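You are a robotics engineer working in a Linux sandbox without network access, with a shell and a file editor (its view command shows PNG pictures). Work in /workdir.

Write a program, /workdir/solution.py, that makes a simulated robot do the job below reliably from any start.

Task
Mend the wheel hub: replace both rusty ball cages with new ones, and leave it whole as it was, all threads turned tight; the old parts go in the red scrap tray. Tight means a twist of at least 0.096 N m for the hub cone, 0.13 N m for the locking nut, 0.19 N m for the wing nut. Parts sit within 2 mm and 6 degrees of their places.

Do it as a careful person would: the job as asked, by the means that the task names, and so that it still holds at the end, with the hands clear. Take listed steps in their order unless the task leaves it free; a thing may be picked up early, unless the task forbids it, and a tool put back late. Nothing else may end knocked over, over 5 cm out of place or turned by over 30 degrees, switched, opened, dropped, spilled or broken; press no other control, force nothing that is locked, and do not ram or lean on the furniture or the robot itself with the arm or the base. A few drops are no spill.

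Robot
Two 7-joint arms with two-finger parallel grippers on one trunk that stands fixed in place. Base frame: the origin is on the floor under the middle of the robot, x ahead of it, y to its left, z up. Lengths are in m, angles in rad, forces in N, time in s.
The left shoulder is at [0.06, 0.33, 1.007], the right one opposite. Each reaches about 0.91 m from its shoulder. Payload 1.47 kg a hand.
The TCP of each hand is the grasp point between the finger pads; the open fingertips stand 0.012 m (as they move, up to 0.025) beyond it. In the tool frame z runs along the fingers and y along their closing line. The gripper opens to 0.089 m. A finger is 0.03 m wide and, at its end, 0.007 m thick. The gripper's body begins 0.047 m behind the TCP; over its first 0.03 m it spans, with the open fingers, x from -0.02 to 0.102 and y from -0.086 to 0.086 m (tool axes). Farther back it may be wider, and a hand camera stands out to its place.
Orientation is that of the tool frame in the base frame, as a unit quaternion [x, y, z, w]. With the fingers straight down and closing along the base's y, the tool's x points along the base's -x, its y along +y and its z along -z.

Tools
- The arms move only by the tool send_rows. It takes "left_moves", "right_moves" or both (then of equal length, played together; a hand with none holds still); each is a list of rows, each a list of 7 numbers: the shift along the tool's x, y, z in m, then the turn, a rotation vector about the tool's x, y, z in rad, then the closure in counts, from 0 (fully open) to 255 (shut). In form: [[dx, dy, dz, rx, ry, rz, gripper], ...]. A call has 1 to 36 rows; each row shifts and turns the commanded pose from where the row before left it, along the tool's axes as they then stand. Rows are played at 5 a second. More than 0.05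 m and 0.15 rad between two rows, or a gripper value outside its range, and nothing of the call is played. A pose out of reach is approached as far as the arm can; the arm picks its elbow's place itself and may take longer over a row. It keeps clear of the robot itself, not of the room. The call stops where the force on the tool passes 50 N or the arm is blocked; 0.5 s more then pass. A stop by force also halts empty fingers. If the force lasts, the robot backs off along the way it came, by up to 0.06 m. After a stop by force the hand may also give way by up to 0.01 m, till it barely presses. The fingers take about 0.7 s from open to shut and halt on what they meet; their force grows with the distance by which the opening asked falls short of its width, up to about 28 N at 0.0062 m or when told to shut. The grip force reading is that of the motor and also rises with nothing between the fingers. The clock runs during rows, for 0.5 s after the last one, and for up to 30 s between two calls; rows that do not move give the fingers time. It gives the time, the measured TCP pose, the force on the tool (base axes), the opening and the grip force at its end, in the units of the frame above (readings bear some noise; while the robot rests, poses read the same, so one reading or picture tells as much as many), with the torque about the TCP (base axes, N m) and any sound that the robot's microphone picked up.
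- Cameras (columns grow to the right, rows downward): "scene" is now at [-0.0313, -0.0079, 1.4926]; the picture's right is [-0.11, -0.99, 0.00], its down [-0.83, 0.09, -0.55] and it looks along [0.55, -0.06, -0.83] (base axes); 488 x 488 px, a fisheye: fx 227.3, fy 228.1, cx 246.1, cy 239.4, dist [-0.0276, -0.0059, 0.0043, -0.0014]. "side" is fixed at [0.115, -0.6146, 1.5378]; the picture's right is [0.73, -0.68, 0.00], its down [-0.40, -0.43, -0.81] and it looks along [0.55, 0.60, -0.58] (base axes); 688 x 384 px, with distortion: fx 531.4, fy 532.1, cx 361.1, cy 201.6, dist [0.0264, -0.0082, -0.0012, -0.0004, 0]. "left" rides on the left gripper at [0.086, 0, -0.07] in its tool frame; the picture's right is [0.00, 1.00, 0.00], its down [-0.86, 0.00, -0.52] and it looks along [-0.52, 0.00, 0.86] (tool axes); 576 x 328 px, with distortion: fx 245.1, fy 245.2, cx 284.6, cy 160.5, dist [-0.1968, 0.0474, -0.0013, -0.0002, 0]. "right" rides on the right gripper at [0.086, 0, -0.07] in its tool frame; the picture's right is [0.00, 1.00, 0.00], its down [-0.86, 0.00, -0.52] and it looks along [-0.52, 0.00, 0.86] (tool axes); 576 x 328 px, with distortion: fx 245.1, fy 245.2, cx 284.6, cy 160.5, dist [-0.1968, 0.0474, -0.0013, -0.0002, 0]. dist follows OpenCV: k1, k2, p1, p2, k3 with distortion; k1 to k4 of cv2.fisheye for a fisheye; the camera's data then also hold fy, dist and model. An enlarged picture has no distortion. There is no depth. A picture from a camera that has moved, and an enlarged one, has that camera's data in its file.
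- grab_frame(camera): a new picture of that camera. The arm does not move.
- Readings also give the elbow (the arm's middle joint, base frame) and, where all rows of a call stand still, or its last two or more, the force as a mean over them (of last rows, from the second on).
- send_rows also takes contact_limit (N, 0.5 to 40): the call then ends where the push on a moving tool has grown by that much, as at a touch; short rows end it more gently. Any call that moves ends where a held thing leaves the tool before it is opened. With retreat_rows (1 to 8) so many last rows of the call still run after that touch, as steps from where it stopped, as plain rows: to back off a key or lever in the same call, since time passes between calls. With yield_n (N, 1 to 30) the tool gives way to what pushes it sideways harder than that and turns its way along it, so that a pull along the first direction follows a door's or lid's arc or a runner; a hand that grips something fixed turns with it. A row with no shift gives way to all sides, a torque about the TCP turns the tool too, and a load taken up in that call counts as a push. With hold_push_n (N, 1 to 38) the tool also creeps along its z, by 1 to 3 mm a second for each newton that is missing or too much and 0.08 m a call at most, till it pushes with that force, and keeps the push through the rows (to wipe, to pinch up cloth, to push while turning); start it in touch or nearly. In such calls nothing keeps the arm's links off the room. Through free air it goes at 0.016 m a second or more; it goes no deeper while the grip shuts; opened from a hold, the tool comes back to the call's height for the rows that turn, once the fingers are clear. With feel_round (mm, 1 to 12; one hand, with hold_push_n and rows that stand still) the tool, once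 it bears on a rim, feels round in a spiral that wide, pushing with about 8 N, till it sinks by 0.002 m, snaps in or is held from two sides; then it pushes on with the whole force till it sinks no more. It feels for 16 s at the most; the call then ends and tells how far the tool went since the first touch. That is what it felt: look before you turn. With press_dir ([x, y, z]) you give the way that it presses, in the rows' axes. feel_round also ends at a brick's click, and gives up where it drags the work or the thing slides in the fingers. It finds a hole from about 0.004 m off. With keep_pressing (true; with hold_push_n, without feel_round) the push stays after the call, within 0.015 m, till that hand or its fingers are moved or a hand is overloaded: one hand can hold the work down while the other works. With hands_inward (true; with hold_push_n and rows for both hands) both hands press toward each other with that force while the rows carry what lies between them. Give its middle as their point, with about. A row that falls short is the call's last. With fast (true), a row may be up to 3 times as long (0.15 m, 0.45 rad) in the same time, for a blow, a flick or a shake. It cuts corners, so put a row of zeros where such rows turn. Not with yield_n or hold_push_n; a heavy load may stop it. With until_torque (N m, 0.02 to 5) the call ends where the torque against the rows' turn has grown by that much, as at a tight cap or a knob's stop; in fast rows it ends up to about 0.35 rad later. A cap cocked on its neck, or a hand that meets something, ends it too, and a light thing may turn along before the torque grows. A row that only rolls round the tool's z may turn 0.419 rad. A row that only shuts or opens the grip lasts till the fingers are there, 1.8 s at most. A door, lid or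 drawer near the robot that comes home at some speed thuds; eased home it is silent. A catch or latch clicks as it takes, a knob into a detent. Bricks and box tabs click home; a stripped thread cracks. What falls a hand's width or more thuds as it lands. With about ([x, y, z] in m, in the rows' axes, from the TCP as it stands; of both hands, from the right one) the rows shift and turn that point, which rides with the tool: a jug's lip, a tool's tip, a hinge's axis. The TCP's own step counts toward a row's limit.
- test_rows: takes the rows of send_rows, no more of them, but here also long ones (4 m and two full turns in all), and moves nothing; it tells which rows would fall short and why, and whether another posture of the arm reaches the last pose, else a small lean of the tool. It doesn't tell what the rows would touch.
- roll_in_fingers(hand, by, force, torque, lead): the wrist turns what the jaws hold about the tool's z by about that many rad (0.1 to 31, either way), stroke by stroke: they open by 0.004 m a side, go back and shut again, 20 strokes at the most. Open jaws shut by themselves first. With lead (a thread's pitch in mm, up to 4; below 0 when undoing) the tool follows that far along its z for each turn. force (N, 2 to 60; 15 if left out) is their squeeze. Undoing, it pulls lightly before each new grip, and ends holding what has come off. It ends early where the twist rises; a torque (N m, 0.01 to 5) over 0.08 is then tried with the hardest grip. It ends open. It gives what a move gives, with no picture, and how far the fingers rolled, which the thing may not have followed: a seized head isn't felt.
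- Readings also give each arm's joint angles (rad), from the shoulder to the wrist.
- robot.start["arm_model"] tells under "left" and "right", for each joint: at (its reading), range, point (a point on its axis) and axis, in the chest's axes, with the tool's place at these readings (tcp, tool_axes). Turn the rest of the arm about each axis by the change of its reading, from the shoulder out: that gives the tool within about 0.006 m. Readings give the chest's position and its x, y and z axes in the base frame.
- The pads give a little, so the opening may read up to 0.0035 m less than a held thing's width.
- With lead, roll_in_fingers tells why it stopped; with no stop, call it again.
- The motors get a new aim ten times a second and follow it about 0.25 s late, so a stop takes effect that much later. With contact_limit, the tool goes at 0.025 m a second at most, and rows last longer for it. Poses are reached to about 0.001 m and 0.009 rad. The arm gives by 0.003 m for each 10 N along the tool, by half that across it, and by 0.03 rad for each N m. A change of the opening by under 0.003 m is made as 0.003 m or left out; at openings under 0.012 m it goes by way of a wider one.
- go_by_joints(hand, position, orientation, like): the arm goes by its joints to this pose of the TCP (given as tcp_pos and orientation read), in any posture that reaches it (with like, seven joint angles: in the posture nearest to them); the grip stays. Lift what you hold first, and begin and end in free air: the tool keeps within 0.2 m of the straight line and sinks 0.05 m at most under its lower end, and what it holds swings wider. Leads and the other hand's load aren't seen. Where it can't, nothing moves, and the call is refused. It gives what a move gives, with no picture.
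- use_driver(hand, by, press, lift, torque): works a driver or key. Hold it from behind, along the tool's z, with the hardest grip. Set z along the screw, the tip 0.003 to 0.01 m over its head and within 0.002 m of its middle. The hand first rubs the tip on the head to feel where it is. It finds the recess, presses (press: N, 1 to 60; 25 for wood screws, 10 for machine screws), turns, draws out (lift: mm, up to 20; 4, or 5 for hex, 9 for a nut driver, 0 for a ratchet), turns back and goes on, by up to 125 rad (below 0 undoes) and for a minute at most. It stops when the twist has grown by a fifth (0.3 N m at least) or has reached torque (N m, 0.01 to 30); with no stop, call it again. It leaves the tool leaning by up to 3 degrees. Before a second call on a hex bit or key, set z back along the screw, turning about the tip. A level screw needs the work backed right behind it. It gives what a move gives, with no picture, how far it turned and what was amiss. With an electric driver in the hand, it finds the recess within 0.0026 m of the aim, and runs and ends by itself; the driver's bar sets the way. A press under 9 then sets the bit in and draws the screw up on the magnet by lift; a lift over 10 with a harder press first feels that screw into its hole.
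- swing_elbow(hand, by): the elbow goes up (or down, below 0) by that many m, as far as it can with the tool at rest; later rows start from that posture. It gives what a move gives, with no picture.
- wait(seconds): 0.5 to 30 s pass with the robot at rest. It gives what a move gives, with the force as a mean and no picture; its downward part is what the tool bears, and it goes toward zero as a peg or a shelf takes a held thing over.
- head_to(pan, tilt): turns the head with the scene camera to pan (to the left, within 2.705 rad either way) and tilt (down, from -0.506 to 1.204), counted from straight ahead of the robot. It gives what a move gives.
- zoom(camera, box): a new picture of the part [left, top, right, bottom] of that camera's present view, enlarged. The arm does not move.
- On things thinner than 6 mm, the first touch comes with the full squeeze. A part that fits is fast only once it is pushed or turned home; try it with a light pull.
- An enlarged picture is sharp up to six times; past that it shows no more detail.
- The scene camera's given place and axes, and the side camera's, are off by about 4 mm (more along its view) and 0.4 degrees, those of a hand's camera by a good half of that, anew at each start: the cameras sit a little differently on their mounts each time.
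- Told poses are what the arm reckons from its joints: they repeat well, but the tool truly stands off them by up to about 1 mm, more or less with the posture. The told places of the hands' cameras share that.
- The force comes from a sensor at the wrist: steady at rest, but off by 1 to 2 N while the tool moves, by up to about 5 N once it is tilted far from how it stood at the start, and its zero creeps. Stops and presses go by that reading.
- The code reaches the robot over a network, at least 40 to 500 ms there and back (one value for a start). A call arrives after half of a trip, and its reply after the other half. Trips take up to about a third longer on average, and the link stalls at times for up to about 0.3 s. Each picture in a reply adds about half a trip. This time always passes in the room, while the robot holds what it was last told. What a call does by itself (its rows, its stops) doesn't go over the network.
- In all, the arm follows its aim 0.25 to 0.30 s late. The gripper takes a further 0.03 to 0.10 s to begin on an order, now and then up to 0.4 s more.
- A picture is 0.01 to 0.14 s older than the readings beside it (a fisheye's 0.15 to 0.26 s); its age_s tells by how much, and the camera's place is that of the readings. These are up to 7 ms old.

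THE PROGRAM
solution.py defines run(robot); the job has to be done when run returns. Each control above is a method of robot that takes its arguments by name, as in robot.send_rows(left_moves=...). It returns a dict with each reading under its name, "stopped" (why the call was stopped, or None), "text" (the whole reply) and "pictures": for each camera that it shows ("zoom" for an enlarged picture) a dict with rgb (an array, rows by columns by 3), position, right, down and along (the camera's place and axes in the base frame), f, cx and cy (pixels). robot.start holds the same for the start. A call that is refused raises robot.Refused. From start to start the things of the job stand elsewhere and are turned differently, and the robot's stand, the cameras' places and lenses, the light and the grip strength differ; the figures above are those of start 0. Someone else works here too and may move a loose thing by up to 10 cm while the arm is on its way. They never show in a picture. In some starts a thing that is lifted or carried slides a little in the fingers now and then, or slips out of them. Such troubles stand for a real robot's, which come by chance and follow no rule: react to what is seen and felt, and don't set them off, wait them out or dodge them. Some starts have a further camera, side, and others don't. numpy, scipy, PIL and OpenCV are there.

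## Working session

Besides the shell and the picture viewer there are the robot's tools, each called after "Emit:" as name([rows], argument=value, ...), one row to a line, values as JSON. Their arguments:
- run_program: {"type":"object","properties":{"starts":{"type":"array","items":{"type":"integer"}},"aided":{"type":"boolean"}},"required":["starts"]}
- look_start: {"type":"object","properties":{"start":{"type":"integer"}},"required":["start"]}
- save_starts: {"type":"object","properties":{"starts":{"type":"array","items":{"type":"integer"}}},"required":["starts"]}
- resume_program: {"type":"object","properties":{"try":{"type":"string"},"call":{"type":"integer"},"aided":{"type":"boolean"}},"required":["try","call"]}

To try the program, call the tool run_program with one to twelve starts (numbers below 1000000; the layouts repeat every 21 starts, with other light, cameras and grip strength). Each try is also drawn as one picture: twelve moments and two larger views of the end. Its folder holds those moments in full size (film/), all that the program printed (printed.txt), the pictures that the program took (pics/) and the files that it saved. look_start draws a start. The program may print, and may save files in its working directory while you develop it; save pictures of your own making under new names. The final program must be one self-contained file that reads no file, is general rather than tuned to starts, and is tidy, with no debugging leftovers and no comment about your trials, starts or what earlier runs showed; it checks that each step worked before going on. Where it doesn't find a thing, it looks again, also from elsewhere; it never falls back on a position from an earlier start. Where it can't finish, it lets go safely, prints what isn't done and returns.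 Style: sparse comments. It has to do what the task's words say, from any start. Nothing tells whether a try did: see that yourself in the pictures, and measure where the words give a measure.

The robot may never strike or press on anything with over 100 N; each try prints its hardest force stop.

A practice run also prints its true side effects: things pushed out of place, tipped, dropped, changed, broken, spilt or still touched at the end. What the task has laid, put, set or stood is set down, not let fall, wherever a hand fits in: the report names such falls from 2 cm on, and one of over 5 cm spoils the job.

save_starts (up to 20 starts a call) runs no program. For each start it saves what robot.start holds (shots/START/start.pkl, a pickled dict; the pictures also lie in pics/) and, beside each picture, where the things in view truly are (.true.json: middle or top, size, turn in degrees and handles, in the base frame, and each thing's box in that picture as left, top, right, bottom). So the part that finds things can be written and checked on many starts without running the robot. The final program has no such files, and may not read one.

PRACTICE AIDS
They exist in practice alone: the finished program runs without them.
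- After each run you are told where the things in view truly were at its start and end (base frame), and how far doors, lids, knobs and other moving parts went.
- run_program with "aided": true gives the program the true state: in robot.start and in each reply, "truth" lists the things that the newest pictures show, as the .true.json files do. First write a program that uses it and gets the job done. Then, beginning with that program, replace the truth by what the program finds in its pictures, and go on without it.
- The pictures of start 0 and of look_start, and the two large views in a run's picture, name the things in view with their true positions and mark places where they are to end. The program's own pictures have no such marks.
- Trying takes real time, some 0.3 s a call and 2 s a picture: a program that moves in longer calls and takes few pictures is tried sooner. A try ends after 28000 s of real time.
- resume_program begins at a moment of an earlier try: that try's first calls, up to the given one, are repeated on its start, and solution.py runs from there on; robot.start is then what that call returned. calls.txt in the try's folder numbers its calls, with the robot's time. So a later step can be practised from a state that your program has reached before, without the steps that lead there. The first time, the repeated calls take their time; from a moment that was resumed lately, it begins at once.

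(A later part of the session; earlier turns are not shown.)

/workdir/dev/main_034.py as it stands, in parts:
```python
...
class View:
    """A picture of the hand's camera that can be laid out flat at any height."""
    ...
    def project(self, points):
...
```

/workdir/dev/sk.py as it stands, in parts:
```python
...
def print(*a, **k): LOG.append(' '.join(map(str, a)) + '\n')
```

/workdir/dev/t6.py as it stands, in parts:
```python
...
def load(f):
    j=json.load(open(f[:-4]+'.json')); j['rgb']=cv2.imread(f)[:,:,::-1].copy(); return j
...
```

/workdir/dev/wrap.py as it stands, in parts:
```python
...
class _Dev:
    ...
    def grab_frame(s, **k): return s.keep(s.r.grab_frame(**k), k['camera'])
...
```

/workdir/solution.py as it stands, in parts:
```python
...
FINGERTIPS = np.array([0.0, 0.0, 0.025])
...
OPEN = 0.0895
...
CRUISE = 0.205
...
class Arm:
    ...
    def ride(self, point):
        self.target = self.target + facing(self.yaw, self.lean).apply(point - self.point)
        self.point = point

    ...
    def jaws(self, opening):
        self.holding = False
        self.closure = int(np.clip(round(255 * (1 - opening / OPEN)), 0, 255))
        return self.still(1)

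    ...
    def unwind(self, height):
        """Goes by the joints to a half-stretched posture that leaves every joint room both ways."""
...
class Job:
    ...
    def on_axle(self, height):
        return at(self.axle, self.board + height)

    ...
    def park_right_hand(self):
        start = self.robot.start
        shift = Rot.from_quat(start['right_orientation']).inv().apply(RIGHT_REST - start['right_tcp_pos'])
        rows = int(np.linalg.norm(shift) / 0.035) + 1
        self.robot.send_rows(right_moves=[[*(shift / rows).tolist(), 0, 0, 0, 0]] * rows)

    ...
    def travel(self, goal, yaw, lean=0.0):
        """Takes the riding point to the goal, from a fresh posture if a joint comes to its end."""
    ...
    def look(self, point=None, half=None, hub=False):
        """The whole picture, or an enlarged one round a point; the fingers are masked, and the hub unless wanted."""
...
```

Emit:
run_program(starts=[110,111,112,113,114,115,116,117,118,119,120,121])

```text
start 110: the program ran to its end; ended at 1053 s after 418 calls; force stops 0; side effects: none; picture: runs/034_start110/film.png
truly, at the start (base frame, m): new ball cage middle [0.495, -0.05, 0.774], turned -90.0 degrees; hub shell middle [0.6, 0.1, 0.85], turned -90.0 degrees; new ball cage middle [0.495, -0.11, 0.774], turned -90.0 degrees; dust shield middle [0.6, 0.1, 0.898], turned -90.0 degrees; locking nut middle [0.6, 0.1, 0.909], turned -90.0 degrees; wing nut middle [0.6, 0.1, 0.925], turned -90.0 degrees; red scrap tray top [0.615, -0.13, 0.763], turned -90.0 degrees; red scrap tray middle [0.615, -0.13, 0.771], turned -90.0 degrees
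truly, at the end (base frame, m): new ball cage middle [0.6, 0.1, 0.886], turned -92.0 degrees; hub shell middle [0.601, 0.1, 0.85], turned -99.0 degrees; new ball cage middle [0.6, 0.099, 0.814], turned -98.0 degrees; dust shield middle [0.6, 0.1, 0.898], turned -100.0 degrees; hub cone middle [0.6, 0.1, 0.894], turned -9.0 degrees; locking nut middle [0.6, 0.1, 0.909], turned 108.0 degrees; wing nut middle [0.6, 0.1, 0.925], turned 66.0 degrees; rusty ball cage middle [0.616, -0.11, 0.766], turned -120.0 degrees; rusty ball cage middle [0.617, -0.155, 0.766], turned -109.0 degrees; red scrap tray top [0.615, -0.13, 0.763], turned -90.0 degrees; hub board middle [0.56, 0.1, 0.767], turned -90.0 degrees; axle jig middle [0.6, 0.1, 0.848], turned -90.0 degrees; spare pedal middle [0.479, -0.606, 0.761], turned -4.0 degrees
truly, parts that move: pliers handle turns from -6 (shut) to 32 (open) degrees: -0 at the start, -0 to -0 on the way, -0 at the end; fourth length of chain turns from -100 (shut) to 100 (open) degrees: 0 at the start, 0 to 0 on the way, 0 at the end; fifth length of chain turns from -100 (shut) to 100 (open) degrees: -0 at the start, -0 to -0 on the way, -0 at the end; third length of chain turns from -100 (shut) to 100 (open) degrees: -0 at the start, -0 to -0 on the way, -0 at the end; sixth length of chain turns from -100 (shut) to 100 (open) degrees: -0 at the start, -0 to -0 on the way, -0 at the end; seventh length of chain turns from -100 (shut) to 100 (open) degrees: 0 at the start, 0 to 0 on the way, 0 at the end; derailleur cage turns from 0 (shut) to 70 (open) degrees: -0 at the start, -0 to -0 on the way, -0 at the end; second length of chain turns from -100 (shut) to 100 (open) degrees: -0 at the start, -0 to -0 on the way, -0 at the end
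The hub is mended.

start 111: the program ran to its end; ended at 893 s after 395 calls; force stops 0; side effects: none; picture: runs/034_start111/film.png
truly, at the start (base frame, m): new ball cage middle [0.595, 0.0, 0.774], turned -90.0 degrees; hub shell middle [0.7, 0.15, 0.85], turned -90.0 degrees; new ball cage middle [0.595, -0.06, 0.774], turned -90.0 degrees; dust shield middle [0.7, 0.15, 0.898], turned -90.0 degrees; locking nut middle [0.7, 0.15, 0.909], turned -90.0 degrees; wing nut middle [0.7, 0.15, 0.925], turned -90.0 degrees; red scrap tray top [0.715, -0.08, 0.763], turned -90.0 degrees
truly, at the end (base frame, m): new ball cage middle [0.7, 0.15, 0.886], turned -91.0 degrees; hub shell middle [0.699, 0.15, 0.85], turned -91.0 degrees; new ball cage middle [0.7, 0.15, 0.814], turned -91.0 degrees; dust shield middle [0.7, 0.15, 0.898], turned -93.0 degrees; hub cone middle [0.7, 0.15, 0.894], turned -4.0 degrees; locking nut middle [0.7, 0.15, 0.909], turned 115.0 degrees; wing nut middle [0.7, 0.15, 0.925], turned 75.0 degrees; rusty ball cage middle [0.712, -0.061, 0.766], turned -116.0 degrees; rusty ball cage middle [0.714, -0.103, 0.766], turned -108.0 degrees; red scrap tray top [0.715, -0.08, 0.763], turned -90.0 degrees; hub board middle [0.66, 0.15, 0.767], turned -90.0 degrees; axle jig middle [0.7, 0.15, 0.848], turned -90.0 degrees
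truly, parts that move: pliers handle turns from -6 (shut) to 32 (open) degrees: -0 at the start, -0 to -0 on the way, -0 at the end; fourth length of chain turns from -100 (shut) to 100 (open) degrees: 0 at the start, 0 to 0 on the way, 0 at the end; fifth length of chain turns from -100 (shut) to 100 (open) degrees: -0 at the start, -0 to -0 on the way, -0 at the end; third length of chain turns from -100 (shut) to 100 (open) degrees: -0 at the start, -0 to -0 on the way, -0 at the end; sixth length of chain turns from -100 (shut) to 100 (open) degrees: -0 at the start, -0 to -0 on the way, -0 at the end; seventh length of chain turns from -100 (shut) to 100 (open) degrees: 0 at the start, 0 to 0 on the way, 0 at the end; second length of chain turns from -100 (shut) to 100 (open) degrees: -0 at the start, -0 to -0 on the way, -0 at the end; derailleur cage turns from 0 (shut) to 70 (open) degrees: -0 at the start, -0 to -0 on the way, -0 at the end
The hub is mended.

start 112: the program ran to its end; ended at 908 s after 404 calls; force stops 0; side effects: none; picture: runs/034_start112/film.png
truly, at the start (base frame, m): new ball cage middle [0.545, 0.0, 0.774], turned -90.0 degrees; hub shell middle [0.65, 0.15, 0.85], turned -90.0 degrees; new ball cage middle [0.545, -0.06, 0.774], turned -90.0 degrees; dust shield middle [0.65, 0.15, 0.898], turned -90.0 degrees; locking nut middle [0.65, 0.15, 0.909], turned -90.0 degrees; wing nut middle [0.65, 0.15, 0.925], turned -90.0 degrees; red scrap tray top [0.665, -0.08, 0.763], turned -90.0 degrees
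truly, at the end (base frame, m): new ball cage middle [0.65, 0.15, 0.886], turned -92.0 degrees; hub shell middle [0.65, 0.15, 0.85], turned -91.0 degrees; new ball cage middle [0.65, 0.15, 0.814], turned -92.0 degrees; dust shield middle [0.651, 0.15, 0.898], turned -89.0 degrees; hub cone middle [0.65, 0.15, 0.894], turned -5.0 degrees; locking nut middle [0.65, 0.15, 0.909], turned 115.0 degrees; wing nut middle [0.65, 0.15, 0.925], turned 74.0 degrees; rusty ball cage middle [0.667, -0.059, 0.766], turned -121.0 degrees; rusty ball cage middle [0.668, -0.104, 0.766], turned -109.0 degrees; red scrap tray top [0.665, -0.08, 0.763], turned -90.0 degrees; hub board middle [0.61, 0.15, 0.767], turned -90.0 degrees; axle jig middle [0.65, 0.15, 0.848], turned -90.0 degrees; spare pedal middle [0.53, -0.555, 0.761], turned -4.0 degrees
truly, parts that move: pliers handle turns from -6 (shut) to 32 (open) degrees: -0 at the start, -0 to -0 on the way, -0 at the end; fourth length of chain turns from -100 (shut) to 100 (open) degrees: 0 at the start, 0 to 0 on the way, 0 at the end; fifth length of chain turns from -100 (shut) to 100 (open) degrees: -0 at the start, -0 to -0 on the way, -0 at the end; third length of chain turns from -100 (shut) to 100 (open) degrees: -0 at the start, -0 to -0 on the way, -0 at the end; sixth length of chain turns from -100 (shut) to 100 (open) degrees: -0 at the start, -0 to -0 on the way, -0 at the end; seventh length of chain turns from -100 (shut) to 100 (open) degrees: 0 at the start, 0 to 0 on the way, 0 at the end; second length of chain turns from -100 (shut) to 100 (open) degrees: -0 at the start, -0 to -0 on the way, -0 at the end; derailleur cage turns from 0 (shut) to 70 (open) degrees: -0 at the start, -0 to -0 on the way, -0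 at the end
The hub is mended.

start 113: the program ran to its end; ended at 918 s after 405 calls; force stops 0; side effects: none; picture: runs/034_start113/film.png
truly, at the start (base frame, m): new ball cage middle [0.545, 0.05, 0.774], turned -90.0 degrees; hub shell middle [0.65, 0.2, 0.85], turned -90.0 degrees; new ball cage middle [0.545, -0.01, 0.774], turned -90.0 degrees; dust shield middle [0.65, 0.2, 0.898], turned -90.0 degrees; locking nut middle [0.65, 0.2, 0.909], turned -90.0 degrees; wing nut middle [0.65, 0.2, 0.925], turned -90.0 degrees; rusty ball cage middle [0.65, 0.2, 0.886], turned -90.0 degrees; red scrap tray top [0.665, -0.03, 0.763], turned -90.0 degrees; red scrap tray middle [0.665, -0.03, 0.771], turned -90.0 degrees; hub board middle [0.61, 0.2, 0.767], turned -90.0 degrees; axle jig middle [0.65, 0.2, 0.848], turned -90.0 degrees
truly, at the end (base frame, m): new ball cage middle [0.65, 0.2, 0.886], turned -89.0 degrees; hub shell middle [0.65, 0.2, 0.85], turned -90.0 degrees; new ball cage middle [0.65, 0.2, 0.814], turned -90.0 degrees; dust shield middle [0.65, 0.2, 0.898], turned -91.0 degrees; hub cone middle [0.65, 0.2, 0.894], turned 0.0 degrees; locking nut middle [0.65, 0.2, 0.909], turned 115.0 degrees; wing nut middle [0.65, 0.2, 0.925], turned 75.0 degrees; rusty ball cage middle [0.668, -0.008, 0.766], turned -118.0 degrees; rusty ball cage middle [0.671, -0.055, 0.766], turned -109.0 degrees; red scrap tray top [0.665, -0.03, 0.763], turned -90.0 degrees; hub board middle [0.61, 0.2, 0.767], turned -90.0 degrees; axle jig middle [0.65, 0.2, 0.848], turned -90.0 degrees; spare pedal middle [0.53, -0.506, 0.761], turned -4.0 degrees; spare pedal platform middle [0.526, -0.561, 0.761], turned to 0.0 degrees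 (shut 0.0, open 360.0)
truly, parts that move: spare pedal platform turns from 0 (shut) to 360 (open) degrees: 0 at the start, 0 to 0 on the way, 0 at the end; pliers handle turns from -6 (shut) to 32 (open) degrees: -0 at the start, -0 to -0 on the way, -0 at the end; fourth length of chain turns from -100 (shut) to 100 (open) degrees: 0 at the start, 0 to 0 on the way, 0 at the end; fifth length of chain turns from -100 (shut) to 100 (open) degrees: -0 at the start, -0 to -0 on the way, -0 at the end; third length of chain turns from -100 (shut) to 100 (open) degrees: -0 at the start, -0 to -0 on the way, -0 at the end; sixth length of chain turns from -100 (shut) to 100 (open) degrees: -0 at the start, -0 to -0 on the way, -0 at the end; derailleur cage turns from 0 (shut) to 70 (open) degrees: -0 at the start, -0 to -0 on the way, -0 at the end; second length of chain turns from -100 (shut) to 100 (open) degrees: -0 at the start, -0 to -0 on the way, -0 at the end
The hub is mended.

start 114: the program ran to its end; ended at 941 s after 400 calls; force stops 0; side effects: none; picture: runs/034_start114/film.png
truly, at the start (base frame, m): new ball cage middle [0.545, -0.05, 0.774], turned -90.0 degrees; hub shell middle [0.65, 0.1, 0.85], turned -90.0 degrees; new ball cage middle [0.545, -0.11, 0.774], turned -90.0 degrees; dust shield middle [0.65, 0.1, 0.898], turned -90.0 degrees; locking nut middle [0.65, 0.1, 0.909], turned -90.0 degrees; wing nut middle [0.65, 0.1, 0.925], turned -90.0 degrees; red scrap tray top [0.665, -0.13, 0.763], turned -90.0 degrees
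truly, at the end (base frame, m): new ball cage middle [0.65, 0.1, 0.886], turned -93.0 degrees; hub shell middle [0.649, 0.099, 0.85], turned -93.0 degrees; new ball cage middle [0.65, 0.1, 0.814], turned -93.0 degrees; dust shield middle [0.65, 0.1, 0.898], turned -90.0 degrees; hub cone middle [0.65, 0.1, 0.894], turned -8.0 degrees; locking nut middle [0.65, 0.1, 0.909], turned 92.0 degrees; wing nut middle [0.65, 0.1, 0.925], turned 69.0 degrees; rusty ball cage middle [0.663, -0.109, 0.766], turned -115.0 degrees; rusty ball cage middle [0.663, -0.155, 0.766], turned -113.0 degrees; red scrap tray top [0.665, -0.13, 0.763], turned -90.0 degrees; hub board middle [0.61, 0.1, 0.767], turned -90.0 degrees; axle jig middle [0.65, 0.1, 0.848], turned -90.0 degrees
truly, parts that move: pliers handle turns from -6 (shut) to 32 (open) degrees: -0 at the start, -0 to -0 on the way, -0 at the end; fourth length of chain turns from -100 (shut) to 100 (open) degrees: 0 at the start, 0 to 0 on the way, 0 at the end; fifth length of chain turns from -100 (shut) to 100 (open) degrees: -0 at the start, -0 to -0 on the way, -0 at the end; third length of chain turns from -100 (shut) to 100 (open) degrees: -0 at the start, -0 to -0 on the way, -0 at the end; sixth length of chain turns from -100 (shut) to 100 (open) degrees: -0 at the start, -0 to -0 on the way, -0 at the end; second length of chain turns from -100 (shut) to 100 (open) degrees: -0 at the start, -0 to -0 on the way, -0 at the end; derailleur cage turns from 0 (shut) to 70 (open) degrees: -0 at the start, -0 to -0 on the way, -0 at the end
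The hub is mended.

start 115: the program ran to its end; ended at 977 s after 418 calls; force stops 0; side effects: none; picture: runs/034_start115/film.png
truly, at the start (base frame, m): new ball cage middle [0.595, -0.05, 0.774], turned -90.0 degrees; hub shell middle [0.7, 0.1, 0.85], turned -90.0 degrees; new ball cage middle [0.595, -0.11, 0.774], turned -90.0 degrees; dust shield middle [0.7, 0.1, 0.898], turned -90.0 degrees; locking nut middle [0.7, 0.1, 0.909], turned -90.0 degrees; wing nut middle [0.7, 0.1, 0.925], turned -90.0 degrees; rusty ball cage middle [0.7, 0.1, 0.886], turned -90.0 degrees; red scrap tray top [0.715, -0.13, 0.763], turned -90.0 degrees; red scrap tray middle [0.715, -0.13, 0.771], turned -90.0 degrees
truly, at the end (base frame, m): new ball cage middle [0.7, 0.1, 0.886], turned -90.0 degrees; hub shell middle [0.7, 0.1, 0.85], turned -96.0 degrees; new ball cage middle [0.699, 0.1, 0.814], turned -93.0 degrees; dust shield middle [0.7, 0.1, 0.898], turned -83.0 degrees; hub cone middle [0.7, 0.1, 0.894], turned -7.0 degrees; locking nut middle [0.7, 0.1, 0.909], turned 99.0 degrees; wing nut middle [0.7, 0.1, 0.925], turned 71.0 degrees; rusty ball cage middle [0.713, -0.107, 0.766], turned -117.0 degrees; rusty ball cage middle [0.716, -0.153, 0.766], turned -108.0 degrees; red scrap tray top [0.715, -0.13, 0.763], turned -90.0 degrees; hub board middle [0.66, 0.1, 0.767], turned -90.0 degrees; axle jig middle [0.7, 0.1, 0.848], turned -90.0 degrees
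truly, parts that move: pliers handle turns from -6 (shut) to 32 (open) degrees: -0 at the start, -0 to -0 on the way, -0 at the end; fourth length of chain turns from -100 (shut) to 100 (open) degrees: 0 at the start, 0 to 0 on the way, 0 at the end; fifth length of chain turns from -100 (shut) to 100 (open) degrees: -0 at the start, -0 to -0 on the way, -0 at the end; third length of chain turns from -100 (shut) to 100 (open) degrees: -0 at the start, -0 to -0 on the way, -0 at the end; sixth length of chain turns from -100 (shut) to 100 (open) degrees: -0 at the start, -0 to -0 on the way, -0 at the end; second length of chain turns from -100 (shut) to 100 (open) degrees: -0 at the start, -0 to -0 on the way, -0 at the end; derailleur cage turns from 0 (shut) to 70 (open) degrees: -0 at the start, -0 to -0 on the way, -0 at the end
The hub is mended.

start 116: the program ran to its end; ended at 983 s after 410 calls; force stops 0; side effects: none; picture: runs/034_start116/film.png
truly, at the start (base frame, m): new ball cage middle [0.495, -0.05, 0.774], turned -90.0 degrees; hub shell middle [0.6, 0.1, 0.85], turned -90.0 degrees; new ball cage middle [0.495, -0.11, 0.774], turned -90.0 degrees; dust shield middle [0.6, 0.1, 0.898], turned -90.0 degrees; locking nut middle [0.6, 0.1, 0.909], turned -90.0 degrees; wing nut middle [0.6, 0.1, 0.925], turned -90.0 degrees; red scrap tray top [0.615, -0.13, 0.763], turned -90.0 degrees; hub board middle [0.56, 0.1, 0.767], turned -90.0 degrees; axle jig middle [0.6, 0.1, 0.848], turned -90.0 degrees; red scrap tray middle [0.615, -0.13, 0.771], turned -90.0 degrees
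truly, at the end (base frame, m): new ball cage middle [0.6, 0.1, 0.886], turned -90.0 degrees; hub shell middle [0.599, 0.1, 0.85], turned -90.0 degrees; new ball cage middle [0.6, 0.1, 0.814], turned -91.0 degrees; dust shield middle [0.6, 0.1, 0.898], turned -94.0 degrees; locking nut middle [0.6, 0.1, 0.909], turned 102.0 degrees; wing nut middle [0.6, 0.1, 0.925], turned 65.0 degrees; rusty ball cage middle [0.614, -0.111, 0.766], turned -119.0 degrees; rusty ball cage middle [0.615, -0.157, 0.766], turned -109.0 degrees; red scrap tray top [0.615, -0.13, 0.763], turned -90.0 degrees; hub board middle [0.56, 0.1, 0.767], turned -90.0 degrees; axle jig middle [0.6, 0.1, 0.848], turned -90.0 degrees; spare pedal middle [0.479, -0.606, 0.761], turned -4.0 degrees
truly, parts that move: pliers handle turns from -6 (shut) to 32 (open) degrees: -0 at the start, -0 to -0 on the way, -0 at the end; fourth length of chain turns from -100 (shut) to 100 (open) degrees: 0 at the start, 0 to 0 on the way, 0 at the end; fifth length of chain turns from -100 (shut) to 100 (open) degrees: -0 at the start, -0 to -0 on the way, -0 at the end; third length of chain turns from -100 (shut) to 100 (open) degrees: -0 at the start, -0 to -0 on the way, -0 at the end; sixth length of chain turns from -100 (shut) to 100 (open) degrees: -0 at the start, -0 to -0 on the way, -0 at the end; second length of chain turns from -100 (shut) to 100 (open) degrees: -0 at the start, -0 to -0 on the way, -0 at the end; seventh length of chain turns from -100 (shut) to 100 (open) degrees: 0 at the start, 0 to 0 on the way, 0 at the end; derailleur cage turns from 0 (shut) to 70 (open) degrees: -0 at the start, -0 to -0 on the way, -0 at the end
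The hub is mended.

start 117: the program ran to its end; ended at 972 s after 397 calls; force stops 0; side effects: none; picture: runs/034_start117/film.png
truly, at the start (base frame, m): new ball cage middle [0.595, 0.0, 0.774], turned -90.0 degrees; hub shell middle [0.7, 0.15, 0.85], turned -90.0 degrees; new ball cage middle [0.595, -0.06, 0.774], turned -90.0 degrees; dust shield middle [0.7, 0.15, 0.898], turned -90.0 degrees; locking nut middle [0.7, 0.15, 0.909], turned -90.0 degrees; wing nut middle [0.7, 0.15, 0.925], turned -90.0 degrees; red scrap tray top [0.715, -0.08, 0.763], turned -90.0 degrees; hub board middle [0.66, 0.15, 0.767], turned -90.0 degrees
truly, at the end (base frame, m): new ball cage middle [0.701, 0.15, 0.886], turned -92.0 degrees; hub shell middle [0.701, 0.151, 0.85], turned -91.0 degrees; new ball cage middle [0.7, 0.15, 0.814], turned -91.0 degrees; dust shield middle [0.701, 0.15, 0.898], turned -92.0 degrees; hub cone middle [0.7, 0.15, 0.894], turned -4.0 degrees; locking nut middle [0.7, 0.15, 0.909], turned 115.0 degrees; wing nut middle [0.7, 0.15, 0.925], turned 74.0 degrees; rusty ball cage middle [0.712, -0.057, 0.766], turned -127.0 degrees; rusty ball cage middle [0.712, -0.105, 0.766], turned -108.0 degrees; red scrap tray top [0.715, -0.08, 0.763], turned -90.0 degrees; hub board middle [0.66, 0.15, 0.767], turned -90.0 degrees; axle jig middle [0.7, 0.15, 0.848], turned -90.0 degrees
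truly, parts that move: pliers handle turns from -6 (shut) to 32 (open) degrees: -0 at the start, -0 to -0 on the way, -0 at the end; fourth length of chain turns from -100 (shut) to 100 (open) degrees: 0 at the start, 0 to 0 on the way, 0 at the end; fifth length of chain turns from -100 (shut) to 100 (open) degrees: -0 at the start, -0 to -0 on the way, -0 at the end; third length of chain turns from -100 (shut) to 100 (open) degrees: -0 at the start, -0 to -0 on the way, -0 at the end; sixth length of chain turns from -100 (shut) to 100 (open) degrees: -0 at the start, -0 to -0 on the way, -0 at the end; seventh length of chain turns from -100 (shut) to 100 (open) degrees: 0 at the start, 0 to 0 on the way, 0 at the end; derailleur cage turns from 0 (shut) to 70 (open) degrees: -0 at the start, -0 to -0 on the way, -0 at the end; second length of chain turns from -100 (shut) to 100 (open) degrees: -0 at the start, -0 to -0 on the way, -0 at the end
The hub is mended.

start 118: the program ran to its end; ended at 875 s after 397 calls; force stops 0; side effects: none; picture: runs/034_start118/film.png
truly, at the start (base frame, m): new ball cage middle [0.545, 0.0, 0.774], turned -90.0 degrees; hub shell middle [0.65, 0.15, 0.85], turned -90.0 degrees; new ball cage middle [0.545, -0.06, 0.774], turned -90.0 degrees; dust shield middle [0.65, 0.15, 0.898], turned -90.0 degrees; locking nut middle [0.65, 0.15, 0.909], turned -90.0 degrees; wing nut middle [0.65, 0.15, 0.925], turned -90.0 degrees; red scrap tray top [0.665, -0.08, 0.763], turned -90.0 degrees
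truly, at the end (base frame, m): new ball cage middle [0.651, 0.15, 0.886], turned -93.0 degrees; hub shell middle [0.652, 0.15, 0.85], turned -93.0 degrees; new ball cage middle [0.651, 0.15, 0.814], turned -93.0 degrees; dust shield middle [0.65, 0.15, 0.898], turned -94.0 degrees; hub cone middle [0.65, 0.15, 0.894], turned -5.0 degrees; locking nut middle [0.65, 0.15, 0.909], turned 116.0 degrees; wing nut middle [0.65, 0.15, 0.925], turned 76.0 degrees; rusty ball cage middle [0.663, -0.057, 0.766], turned -123.0 degrees; rusty ball cage middle [0.662, -0.102, 0.766], turned -109.0 degrees; red scrap tray top [0.665, -0.08, 0.763], turned -90.0 degrees; hub board middle [0.61, 0.15, 0.767], turned -90.0 degrees; axle jig middle [0.65, 0.15, 0.848], turned -90.0 degrees; spare pedal middle [0.53, -0.556, 0.761], turned -4.0 degrees
truly, parts that move: pliers handle turns from -6 (shut) to 32 (open) degrees: -0 at the start, -0 to -0 on the way, -0 at the end; fourth length of chain turns from -100 (shut) to 100 (open) degrees: 0 at the start, 0 to 0 on the way, 0 at the end; fifth length of chain turns from -100 (shut) to 100 (open) degrees: -0 at the start, -0 to -0 on the way, -0 at the end; third length of chain turns from -100 (shut) to 100 (open) degrees: -0 at the start, -0 to -0 on the way, -0 at the end; sixth length of chain turns from -100 (shut) to 100 (open) degrees: -0 at the start, -0 to -0 on the way, -0 at the end; second length of chain turns from -100 (shut) to 100 (open) degrees: -0 at the start, -0 to -0 on the way, -0 at the end; derailleur cage turns from 0 (shut) to 70 (open) degrees: -0 at the start, -0 to -0 on the way, -0 at the end
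The hub is mended.

start 119: the program ran to its end; ended at 947 s after 403 calls; force stops 0; side effects: none; picture: runs/034_start119/film.png
truly, at the start (base frame, m): new ball cage middle [0.545, 0.05, 0.774], turned -90.0 degrees; hub shell middle [0.65, 0.2, 0.85], turned -90.0 degrees; new ball cage middle [0.545, -0.01, 0.774], turned -90.0 degrees; dust shield middle [0.65, 0.2, 0.898], turned -90.0 degrees; locking nut middle [0.65, 0.2, 0.909], turned -90.0 degrees; wing nut middle [0.65, 0.2, 0.925], turned -90.0 degrees; rusty ball cage middle [0.65, 0.2, 0.886], turned -90.0 degrees; red scrap tray top [0.665, -0.03, 0.763], turned -90.0 degrees; hub board middle [0.61, 0.2, 0.767], turned -90.0 degrees; axle jig middle [0.65, 0.2, 0.848], turned -90.0 degrees
truly, at the end (base frame, m): new ball cage middle [0.651, 0.2, 0.886], turned -90.0 degrees; hub shell middle [0.651, 0.2, 0.85], turned -97.0 degrees; new ball cage middle [0.651, 0.2, 0.814], turned -91.0 degrees; dust shield middle [0.65, 0.2, 0.898], turned -94.0 degrees; hub cone middle [0.65, 0.2, 0.894], turned 0.0 degrees; locking nut middle [0.65, 0.2, 0.909], turned 125.0 degrees; wing nut middle [0.65, 0.2, 0.925], turned 76.0 degrees; rusty ball cage middle [0.666, -0.009, 0.766], turned -117.0 degrees; rusty ball cage middle [0.668, -0.056, 0.766], turned -109.0 degrees; red scrap tray top [0.665, -0.03, 0.763], turned -90.0 degrees; hub board middle [0.61, 0.2, 0.767], turned -90.0 degrees; axle jig middle [0.65, 0.2, 0.848], turned -90.0 degrees; spare pedal middle [0.53, -0.506, 0.761], turned -4.0 degrees; spare pedal platform middle [0.526, -0.561, 0.761], turned to 0.0 degrees (shut 0.0, open 360.0)
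truly, parts that move: spare pedal platform turns from 0 (shut) to 360 (open) degrees: 0 at the start, 0 to 0 on the way, 0 at the end; pliers handle turns from -6 (shut) to 32 (open) degrees: -0 at the start, -0 to -0 on the way, -0 at the end; fourth length of chain turns from -100 (shut) to 100 (open) degrees: 0 at the start, 0 to 0 on the way, 0 at the end; fifth length of chain turns from -100 (shut) to 100 (open) degrees: -0 at the start, -0 to -0 on the way, -0 at the end; third length of chain turns from -100 (shut) to 100 (open) degrees: -0 at the start, -0 to -0 on the way, -0 at the end; sixth length of chain turns from -100 (shut) to 100 (open) degrees: -0 at the start, -0 to -0 on the way, -0 at the end; derailleur cage turns from 0 (shut) to 70 (open) degrees: -0 at the start, -0 to -0 on the way, -0 at the end; second length of chain turns from -100 (shut) to 100 (open) degrees: -0 at the start, -0 to -0 on the way, -0 at the end
The hub is mended.

start 120: the program ran to its end; ended at 993 s after 410 calls; force stops 0; side effects: none; picture: runs/034_start120/film.png
truly, at the start (base frame, m): new ball cage middle [0.545, -0.05, 0.774], turned -90.0 degrees; hub shell middle [0.65, 0.1, 0.85], turned -90.0 degrees; new ball cage middle [0.545, -0.11, 0.774], turned -90.0 degrees; dust shield middle [0.65, 0.1, 0.898], turned -90.0 degrees; locking nut middle [0.65, 0.1, 0.909], turned -90.0 degrees; wing nut middle [0.65, 0.1, 0.925], turned -90.0 degrees; red scrap tray top [0.665, -0.13, 0.763], turned -90.0 degrees; hub board middle [0.61, 0.1, 0.767], turned -90.0 degrees
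truly, at the end (base frame, m): new ball cage middle [0.65, 0.1, 0.886], turned -92.0 degrees; hub shell middle [0.651, 0.1, 0.85], turned -90.0 degrees; new ball cage middle [0.65, 0.1, 0.814], turned -90.0 degrees; dust shield middle [0.65, 0.099, 0.898], turned -100.0 degrees; hub cone middle [0.65, 0.1, 0.894], turned -28.0 degrees; locking nut middle [0.65, 0.1, 0.909], turned 99.0 degrees; wing nut middle [0.65, 0.1, 0.925], turned 71.0 degrees; rusty ball cage middle [0.668, -0.112, 0.766], turned -120.0 degrees; rusty ball cage middle [0.671, -0.156, 0.766], turned -109.0 degrees; red scrap tray top [0.665, -0.13, 0.763], turned -90.0 degrees; hub board middle [0.61, 0.1, 0.767], turned -90.0 degrees; axle jig middle [0.65, 0.1, 0.848], turned -90.0 degrees
truly, parts that move: pliers handle turns from -6 (shut) to 32 (open) degrees: -0 at the start, -0 to -0 on the way, -0 at the end; fourth length of chain turns from -100 (shut) to 100 (open) degrees: 0 at the start, 0 to 0 on the way, 0 at the end; fifth length of chain turns from -100 (shut) to 100 (open) degrees: -0 at the start, -0 to -0 on the way, -0 at the end; third length of chain turns from -100 (shut) to 100 (open) degrees: -0 at the start, -0 to -0 on the way, -0 at the end; sixth length of chain turns from -100 (shut) to 100 (open) degrees: -0 at the start, -0 to -0 on the way, -0 at the end; second length of chain turns from -100 (shut) to 100 (open) degrees: -0 at the start, -0 to -0 on the way, -0 at the end; seventh length of chain turns from -100 (shut) to 100 (open) degrees: 0 at the start, 0 to 0 on the way, 0 at the end; derailleur cage turns from 0 (shut) to 70 (open) degrees: -0 at the start, -0 to -0 on the way, -0 at the end
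The hub is mended.

start 121: the program ran to its end; ended at 1037 s after 401 calls; force stops 0; side effects: none; picture: runs/034_start121/film.png
truly, at the start (base frame, m): new ball cage middle [0.595, -0.05, 0.774], turned -90.0 degrees; hub shell middle [0.7, 0.1, 0.85], turned -90.0 degrees; new ball cage middle [0.595, -0.11, 0.774], turned -90.0 degrees; dust shield middle [0.7, 0.1, 0.898], turned -90.0 degrees; locking nut middle [0.7, 0.1, 0.909], turned -90.0 degrees; wing nut middle [0.7, 0.1, 0.925], turned -90.0 degrees; red scrap tray top [0.715, -0.13, 0.763], turned -90.0 degrees
truly, at the end (base frame, m): new ball cage middle [0.7, 0.1, 0.886], turned -91.0 degrees; hub shell middle [0.7, 0.1, 0.85], turned -90.0 degrees; new ball cage middle [0.7, 0.1, 0.814], turned -91.0 degrees; dust shield middle [0.701, 0.1, 0.898], turned -99.0 degrees; hub cone middle [0.7, 0.1, 0.894], turned -9.0 degrees; locking nut middle [0.7, 0.1, 0.909], turned 97.0 degrees; wing nut middle [0.7, 0.1, 0.925], turned 70.0 degrees; rusty ball cage middle [0.715, -0.112, 0.766], turned -121.0 degrees; rusty ball cage middle [0.715, -0.158, 0.766], turned -108.0 degrees; red scrap tray top [0.715, -0.13, 0.763], turned -90.0 degrees; hub board middle [0.66, 0.1, 0.767], turned -90.0 degrees; axle jig middle [0.7, 0.1, 0.848], turned -90.0 degrees
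truly, parts that move: pliers handle turns from -6 (shut) to 32 (open) degrees: -0 at the start, -0 to -0 on the way, -0 at the end; fourth length of chain turns from -100 (shut) to 100 (open) degrees: 0 at the start, 0 to 0 on the way, 0 at the end; fifth length of chain turns from -100 (shut) to 100 (open) degrees: -0 at the start, -0 to -0 on the way, -0 at the end; third length of chain turns from -100 (shut) to 100 (open) degrees: -0 at the start, -0 to -0 on the way, -0 at the end; sixth length of chain turns from -100 (shut) to 100 (open) degrees: -0 at the start, -0 to -0 on the way, -0 at the end; second length of chain turns from -100 (shut) to 100 (open) degrees: -0 at the start, -0 to -0 on the way, -0 at the end; seventh length of chain turns from -100 (shut) to 100 (open) degrees: 0 at the start, 0 to 0 on the way, 0 at the end; derailleur cage turns from 0 (shut) to 70 (open) degrees: -0 at the start, -0 to -0 on the way, -0 at the end
The hub is mended.
```

```bash
cd /workdir && cmp solution.py dev/main_034.py && echo same; for s in $(seq 110 121); do d=runs/034_start$s; echo "$s zoom=$(grep -c zoom $d/calls.txt) frames=$(grep -c grab_frame $d/calls.txt) joints=$(grep -c go_by $d/calls.txt) zoom-at: $(grep zoom $d/calls.txt | awk '{printf "%d ", $2}')"; done; tail -2 runs/034_start118/calls.txt; ls runs/034_start118/film
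```

```text
same
110 zoom=29 frames=9 joints=1 zoom-at: 27 29 32 34 42 45 49 52 57 174 177 268 272 296 301 362 399 404 443 482 486 518 594 603 640 670 743 768 888 
111 zoom=27 frames=8 joints=1 zoom-at: 24 26 28 30 37 40 44 47 51 157 160 245 248 272 277 333 371 376 406 442 445 476 507 535 603 627 747 
112 zoom=27 frames=8 joints=1 zoom-at: 25 27 29 31 38 41 45 48 52 159 162 252 255 282 287 343 381 385 420 456 459 490 524 548 617 641 759 
113 zoom=28 frames=8 joints=1 zoom-at: 26 28 30 33 40 43 45 48 51 55 168 172 262 266 289 293 349 388 392 423 462 466 499 532 561 631 655 770 
114 zoom=27 frames=8 joints=1 zoom-at: 26 28 31 33 41 44 48 51 55 166 170 259 263 285 290 349 388 392 424 461 464 497 531 562 639 663 786 
115 zoom=32 frames=8 joints=1 zoom-at: 28 30 32 35 42 45 49 52 57 170 173 263 266 289 294 353 390 395 428 466 469 502 514 516 519 522 526 565 590 667 692 815 
116 zoom=30 frames=8 joints=1 zoom-at: 28 30 33 35 43 47 50 54 58 174 178 268 272 295 300 358 400 405 440 481 485 517 553 581 591 594 597 676 701 823 
117 zoom=27 frames=8 joints=1 zoom-at: 29 32 34 36 44 48 51 55 60 174 178 269 272 299 304 365 408 413 449 487 490 525 561 586 657 688 811 
118 zoom=27 frames=8 joints=1 zoom-at: 24 26 27 29 36 39 42 45 49 155 158 245 248 271 275 329 367 371 401 440 444 475 505 529 595 619 733 
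119 zoom=30 frames=8 joints=1 zoom-at: 27 29 31 34 41 45 48 51 56 169 173 265 268 294 298 355 396 403 440 480 484 519 522 525 527 561 589 658 683 796 
120 zoom=29 frames=8 joints=1 zoom-at: 27 29 32 34 43 46 48 52 56 58 63 181 184 279 283 309 313 373 414 419 456 494 498 531 565 596 673 699 829 
121 zoom=27 frames=8 joints=1 zoom-at: 31 33 36 39 48 51 55 59 64 191 195 294 298 323 328 391 431 436 477 517 521 559 594 626 706 733 866 
396 869.5 s send_rows
397 874.7 s send_rows
00_0s.png
01_36s.png
02_63s.png
03_103s.png
04_149s.png
05_214s.png
06_268s.png
07_380s.png
08_529s.png
09_693s.png
10_772s.png
11_875s.png
```

View /workdir/runs/034_start118/film.png

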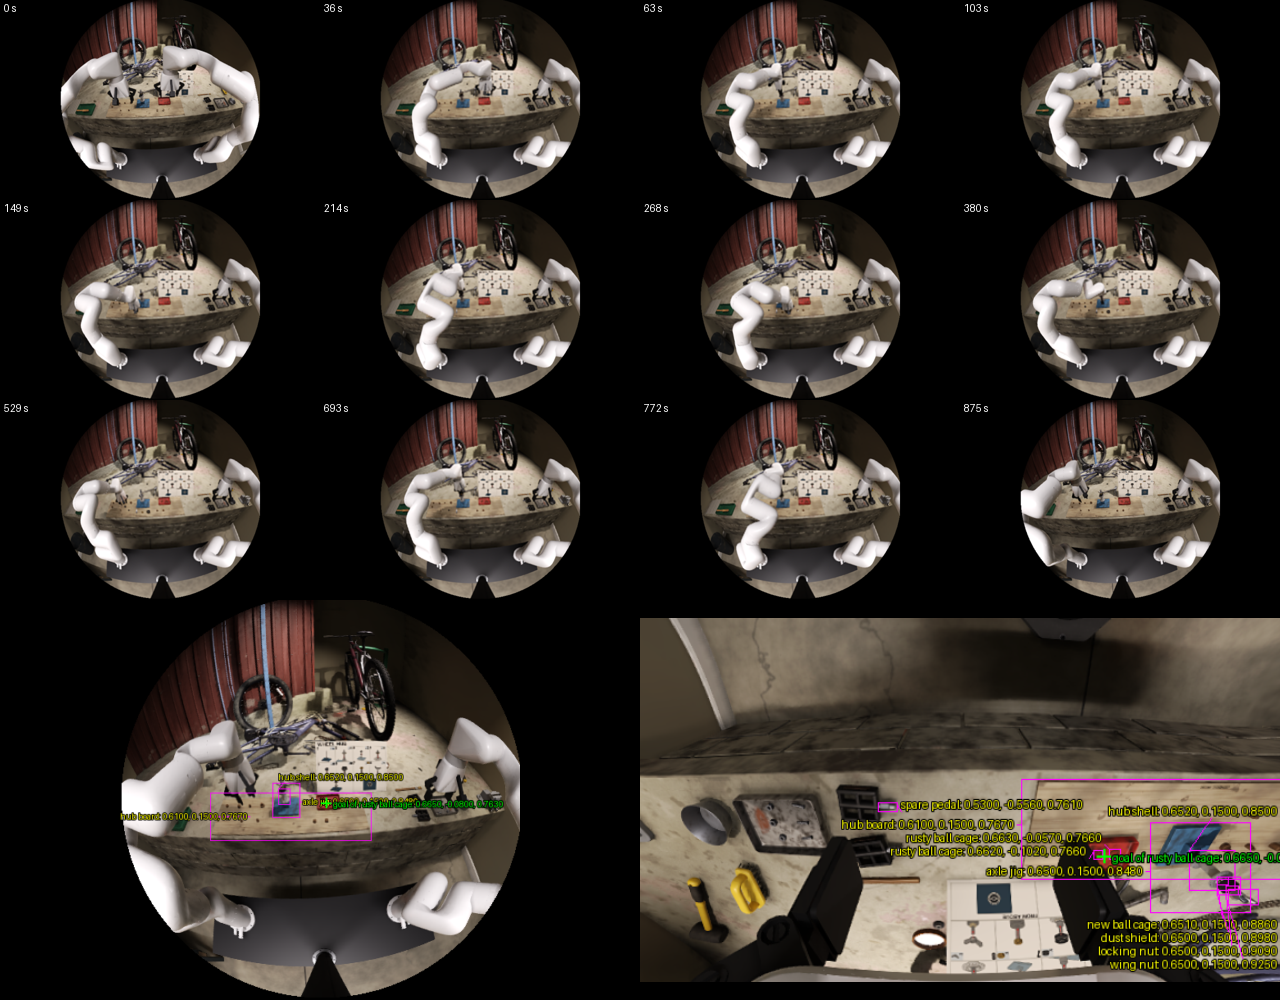

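```bash
cd /workdir && cat dev/main_034.py > solution.py && cat >> solution.py <<'E'


def run(robot):
    import pickle
    start = dict(robot.start)
    if 'left' not in start.get('pictures', {}):
        start['pictures'] = robot.grab_frame(camera='left')['pictures']
    class R:
        def __getattr__(s, n): return getattr(robot, n)
    r = R(); r.start = start
    job = Job(r); arm = job.arm
    job.axle = job.origin = np.array([0.65, 0.15]); job.board = 0.7585; job.heading = job.jig_yaw = 0.0
    if start['right_tcp_pos'][1] > -0.3:
        job.park_right_hand()
    arm.unwind(job.board + CRUISE + 0.12)
    arm.ride(FINGERTIPS)
    out = []
    for side in (np.pi / 2, np.pi * 3 / 2, np.pi, 2 * np.pi):
        arm.jaws(OPEN)
        job.travel(job.on_axle(CRUISE), side)
        out.append(job.look(job.on_axle(0.14), 0.05, hub=True).picture)
    pickle.dump(out, open('views.pkl', 'wb'))
E
echo ok
```

```text
ok
```

Emit:
resume_program(try="034_start118", call=397)

```text
start 118: the program ran to its end; ended at 891 s after 10 calls; force stops 0; side effects: none; picture: runs/035_start118/film.png
truly, at the start (base frame, m): new ball cage middle [0.545, 0.0, 0.774], turned -90.0 degrees; hub shell middle [0.65, 0.15, 0.85], turned -90.0 degrees; new ball cage middle [0.545, -0.06, 0.774], turned -90.0 degrees; dust shield middle [0.65, 0.15, 0.898], turned -90.0 degrees; locking nut middle [0.65, 0.15, 0.909], turned -90.0 degrees; wing nut middle [0.65, 0.15, 0.925], turned -90.0 degrees; red scrap tray top [0.665, -0.08, 0.763], turned -90.0 degrees
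truly, at the end (base frame, m): new ball cage middle [0.651, 0.15, 0.886], turned -93.0 degrees; hub shell middle [0.652, 0.15, 0.85], turned -93.0 degrees; new ball cage middle [0.651, 0.15, 0.814], turned -93.0 degrees; dust shield middle [0.65, 0.15, 0.898], turned -94.0 degrees; locking nut middle [0.65, 0.15, 0.909], turned 116.0 degrees; wing nut middle [0.65, 0.15, 0.925], turned 76.0 degrees; rusty ball cage middle [0.663, -0.057, 0.766], turned -123.0 degrees; rusty ball cage middle [0.662, -0.102, 0.766], turned -109.0 degrees; red scrap tray top [0.665, -0.08, 0.763], turned -90.0 degrees; axle jig middle [0.65, 0.15, 0.848], turned -90.0 degrees; hub board middle [0.61, 0.15, 0.767], turned -90.0 degrees; box spanner middle [0.878, 0.102, 0.767], turned -72.0 degrees; red scrap tray middle [0.665, -0.08, 0.771], turned -90.0 degrees; pliers handle middle [0.874, 0.01, 0.755], turned to -0.0 degrees (shut -6.0, open 32.0); pliers middle [0.866, 0.006, 0.755], turned -90.0 degrees; crank bolt middle [1.011, 0.118, 0.761], turned -90.0 degrees
truly, parts that move: pliers handle turns from -6 (shut) to 32 (open) degrees: -0 at the start, -0 to -0 on the way, -0 at the end; fourth length of chain turns from -100 (shut) to 100 (open) degrees: 0 at the start, 0 to 0 on the way, 0 at the end; fifth length of chain turns from -100 (shut) to 100 (open) degrees: -0 at the start, -0 to -0 on the way, -0 at the end; third length of chain turns from -100 (shut) to 100 (open) degrees: -0 at the start, -0 to -0 on the way, -0 at the end; sixth length of chain turns from -100 (shut) to 100 (open) degrees: -0 at the start, -0 to -0 on the way, -0 at the end; second length of chain turns from -100 (shut) to 100 (open) degrees: -0 at the start, -0 to -0 on the way, -0 at the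 end; seventh length of chain turns from -100 (shut) to 100 (open) degrees: 0 at the start, 0 to 0 on the way, 0 at the end; derailleur cage turns from 0 (shut) to 70 (open) degrees: -0 at the start, -0 to -0 on the way, -0 at the end
```

Emit:
resume_program(try="034_start118", call=1)

```text
start 118: the program ran to its end; ended at 17 s after 10 calls; force stops 0; side effects: none; picture: runs/036_start118/film.png
truly, at the start (base frame, m): new ball cage middle [0.545, 0.0, 0.774], turned -90.0 degrees; hub shell middle [0.65, 0.15, 0.85], turned -90.0 degrees; new ball cage middle [0.545, -0.06, 0.774], turned -90.0 degrees; dust shield middle [0.65, 0.15, 0.898], turned -90.0 degrees; locking nut middle [0.65, 0.15, 0.909], turned -90.0 degrees; wing nut middle [0.65, 0.15, 0.925], turned -90.0 degrees; red scrap tray top [0.665, -0.08, 0.763], turned -90.0 degrees
truly, at the end (base frame, m): new ball cage middle [0.545, 0.0, 0.774], turned -90.0 degrees; hub shell middle [0.65, 0.15, 0.85], turned -90.0 degrees; new ball cage middle [0.545, -0.06, 0.774], turned -90.0 degrees; dust shield middle [0.65, 0.15, 0.898], turned -90.0 degrees; locking nut middle [0.65, 0.15, 0.909], turned -90.0 degrees; wing nut middle [0.65, 0.15, 0.925], turned -90.0 degrees; rusty ball cage middle [0.65, 0.15, 0.886], turned -90.0 degrees; red scrap tray top [0.665, -0.08, 0.763], turned -90.0 degrees; axle jig middle [0.65, 0.15, 0.848], turned -90.0 degrees; hub board middle [0.61, 0.15, 0.767], turned -90.0 degrees; box spanner middle [0.878, 0.102, 0.767], turned -72.0 degrees; red scrap tray middle [0.665, -0.08, 0.771], turned -90.0 degrees; pliers handle middle [0.874, 0.01, 0.755], turned to -0.0 degrees (shut -6.0, open 32.0); pliers middle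 [0.866, 0.006, 0.755], turned -90.0 degrees; crank bolt middle [1.011, 0.118, 0.761], turned -90.0 degrees; spare pedal middle [0.53, -0.556, 0.761], turned -4.0 degrees
truly, parts that move: pliers handle turns from -6 (shut) to 32 (open) degrees: -0 at the start, -0 to -0 on the way, -0 at the end
```

```bash
cd /workdir && cp dev/main_034.py solution.py && ls -d runs/03[5-9]* && ls runs/03[5-9]*/views.pkl
```

```text
runs/035_start118
runs/036_start118
runs/035_start118/views.pkl
runs/036_start118/views.pkl
```

```bash
cd /workdir && python - <<'E'
import pickle,sys,numpy as np,cv2
sys.dont_write_bytecode=True; sys.path.insert(0,'dev')
import main_034 as m
ims=[]
for run in ('036','035'):
    V=pickle.load(open(f'runs/{run}_start118/views.pkl','rb')); res=[]
    for p in V:
        v=m.View(p); g=cv2.GaussianBlur(p['rgb'].astype(np.float32),(0,0),0.8)
        def fit(z,r):
            best=(-1,0,0); a=np.linspace(0,2*np.pi,240,endpoint=False); u=np.c_[np.cos(a),np.sin(a),0*a]
            for dx in np.arange(-5,5,0.1):
                for dy in np.arange(-5,5,0.1):
                    c=np.array([0.65+dx/1e3,0.15+dy/1e3,0.7585+z])
                    px=v.project(np.stack([c+(r-3e-4)*u,c+(r+3e-4)*u])); s=cv2.remap(g,px,None,cv2.INTER_LINEAR)
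                    e=np.sqrt(np.abs(s[0]-s[1]).sum(-1)).mean()
                    if e>best[0]: best=(e,dx,dy)
            return np.array(best[1:])
        res.append(fit(0.121,0.026))
    print(run,'flange per view',np.round(res,1).tolist(),'mean',np.mean(res,0).round(2))
    ims.append(np.hstack([p['rgb'][:,:,::-1] for p in V[:2]]))
cv2.imwrite('/tmp/v/m.png',np.vstack(ims))
E
```

```text
036 flange per view [[-0.1, -1.2], [-0.3, 4.1], [2.1, 1.3], [-2.0, 1.3]] mean [-0.08  1.37]
035 flange per view [[1.4, -0.7], [0.9, 3.8], [3.5, 1.6], [-0.7, 1.9]] mean [1.27 1.65]
```

View /tmp/v/m.png

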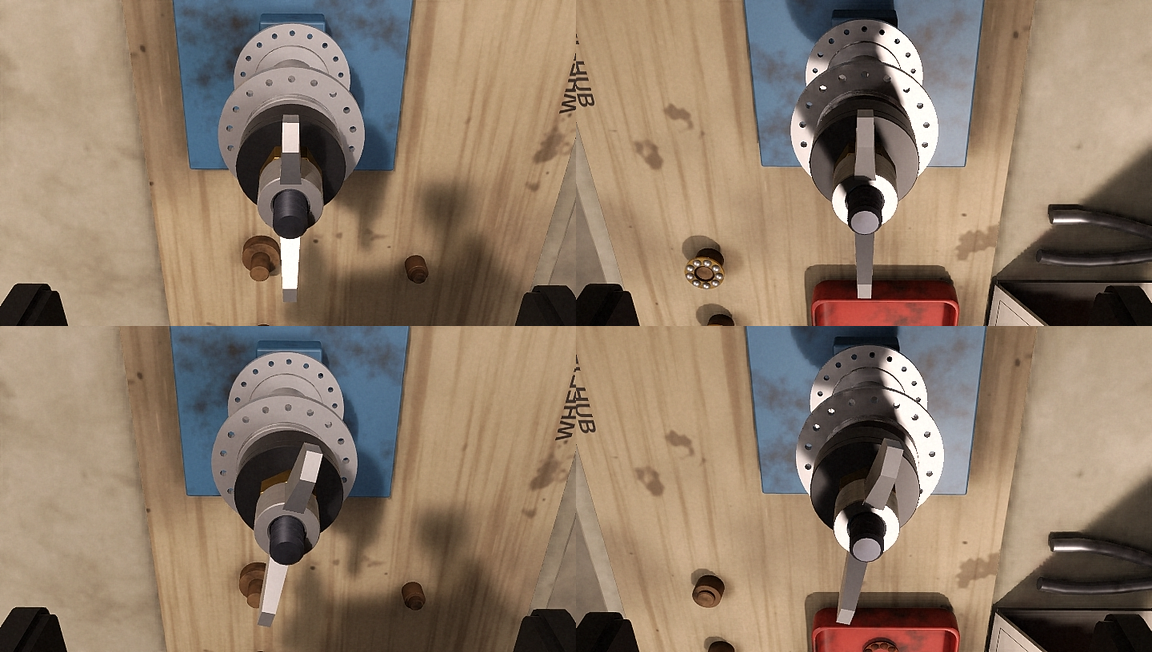

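```bash
cd /workdir && python - <<'E'
import cv2,numpy as np,glob
rows=[]
for s,(a,b) in {110:(515,645),115:(500,530),116:(550,600),119:(480,530)}.items():
    d=f'runs/034_start{s}'; calls=[l.split() for l in open(d+'/calls.txt')]
    ims=[]
    for c in calls:
        if c[-1]=='zoom' and a<=float(c[1])<=b:
            f=glob.glob(f'{d}/pics/{int(c[0]):03d}_zoom.png')
            if f:
                im=cv2.resize(cv2.imread(f[0]),(250,142),interpolation=cv2.INTER_AREA); cv2.putText(im,f'{s} {c[1]}s',(3,14),0,0.45,(0,255,255),1); ims.append(im)
    ims=ims[:6]+[np.zeros((142,250,3),np.uint8)]*(6-len(ims[:6])); rows.append(np.hstack(ims))
    print(s,' '.join(f"{c[1]}{c[-1][0]}" for c in calls if a<=float(c[1])<=b))
cv2.imwrite('/tmp/v/m.png',np.vstack(rows))
E
```

```text
110 518.5s 518.7z 521.7s 524.5s 526.3s 528.4s 532.0s 533.2s 534.9s 536.3s 544.3s 545.6s 563.0s 564.3s 581.7s 583.0s 587.6s 589.4s 591.2s 594.0s 594.3z 598.2s 598.6g 602.8s 603.1z 606.1s 609.0s 610.9s 613.0s 617.5s 619.5s 621.3s 622.7s 624.1s 632.2s 634.9s 636.5s 640.5s 640.8z 642.6s
115 502.0s 502.2z 505.1s 507.9s 509.5s 511.4s 514.2s 514.4z 516.7s 516.9z 519.4s 519.6z 521.6s 522.0z 526.2s 526.4z
116 553.4s 553.7z 555.5s 558.3s 559.5s 561.6s 564.8s 566.0s 567.6s 569.0s 575.4s 577.0s 580.8s 581.1z 583.0s 585.8s 587.0s 588.9s 590.7s 591.0z 594.0s 594.3z 597.3s 597.6z 599.6s
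119 480.4s 480.6z 484.5s 484.7z 487.4s 490.2s 491.3s 493.3s 497.3s 498.5s 500.0s 501.4s 510.2s 513.3s 515.0s 519.6s 519.8z 522.1s 522.3z 524.8s 525.1z 527.1s 527.3z
```

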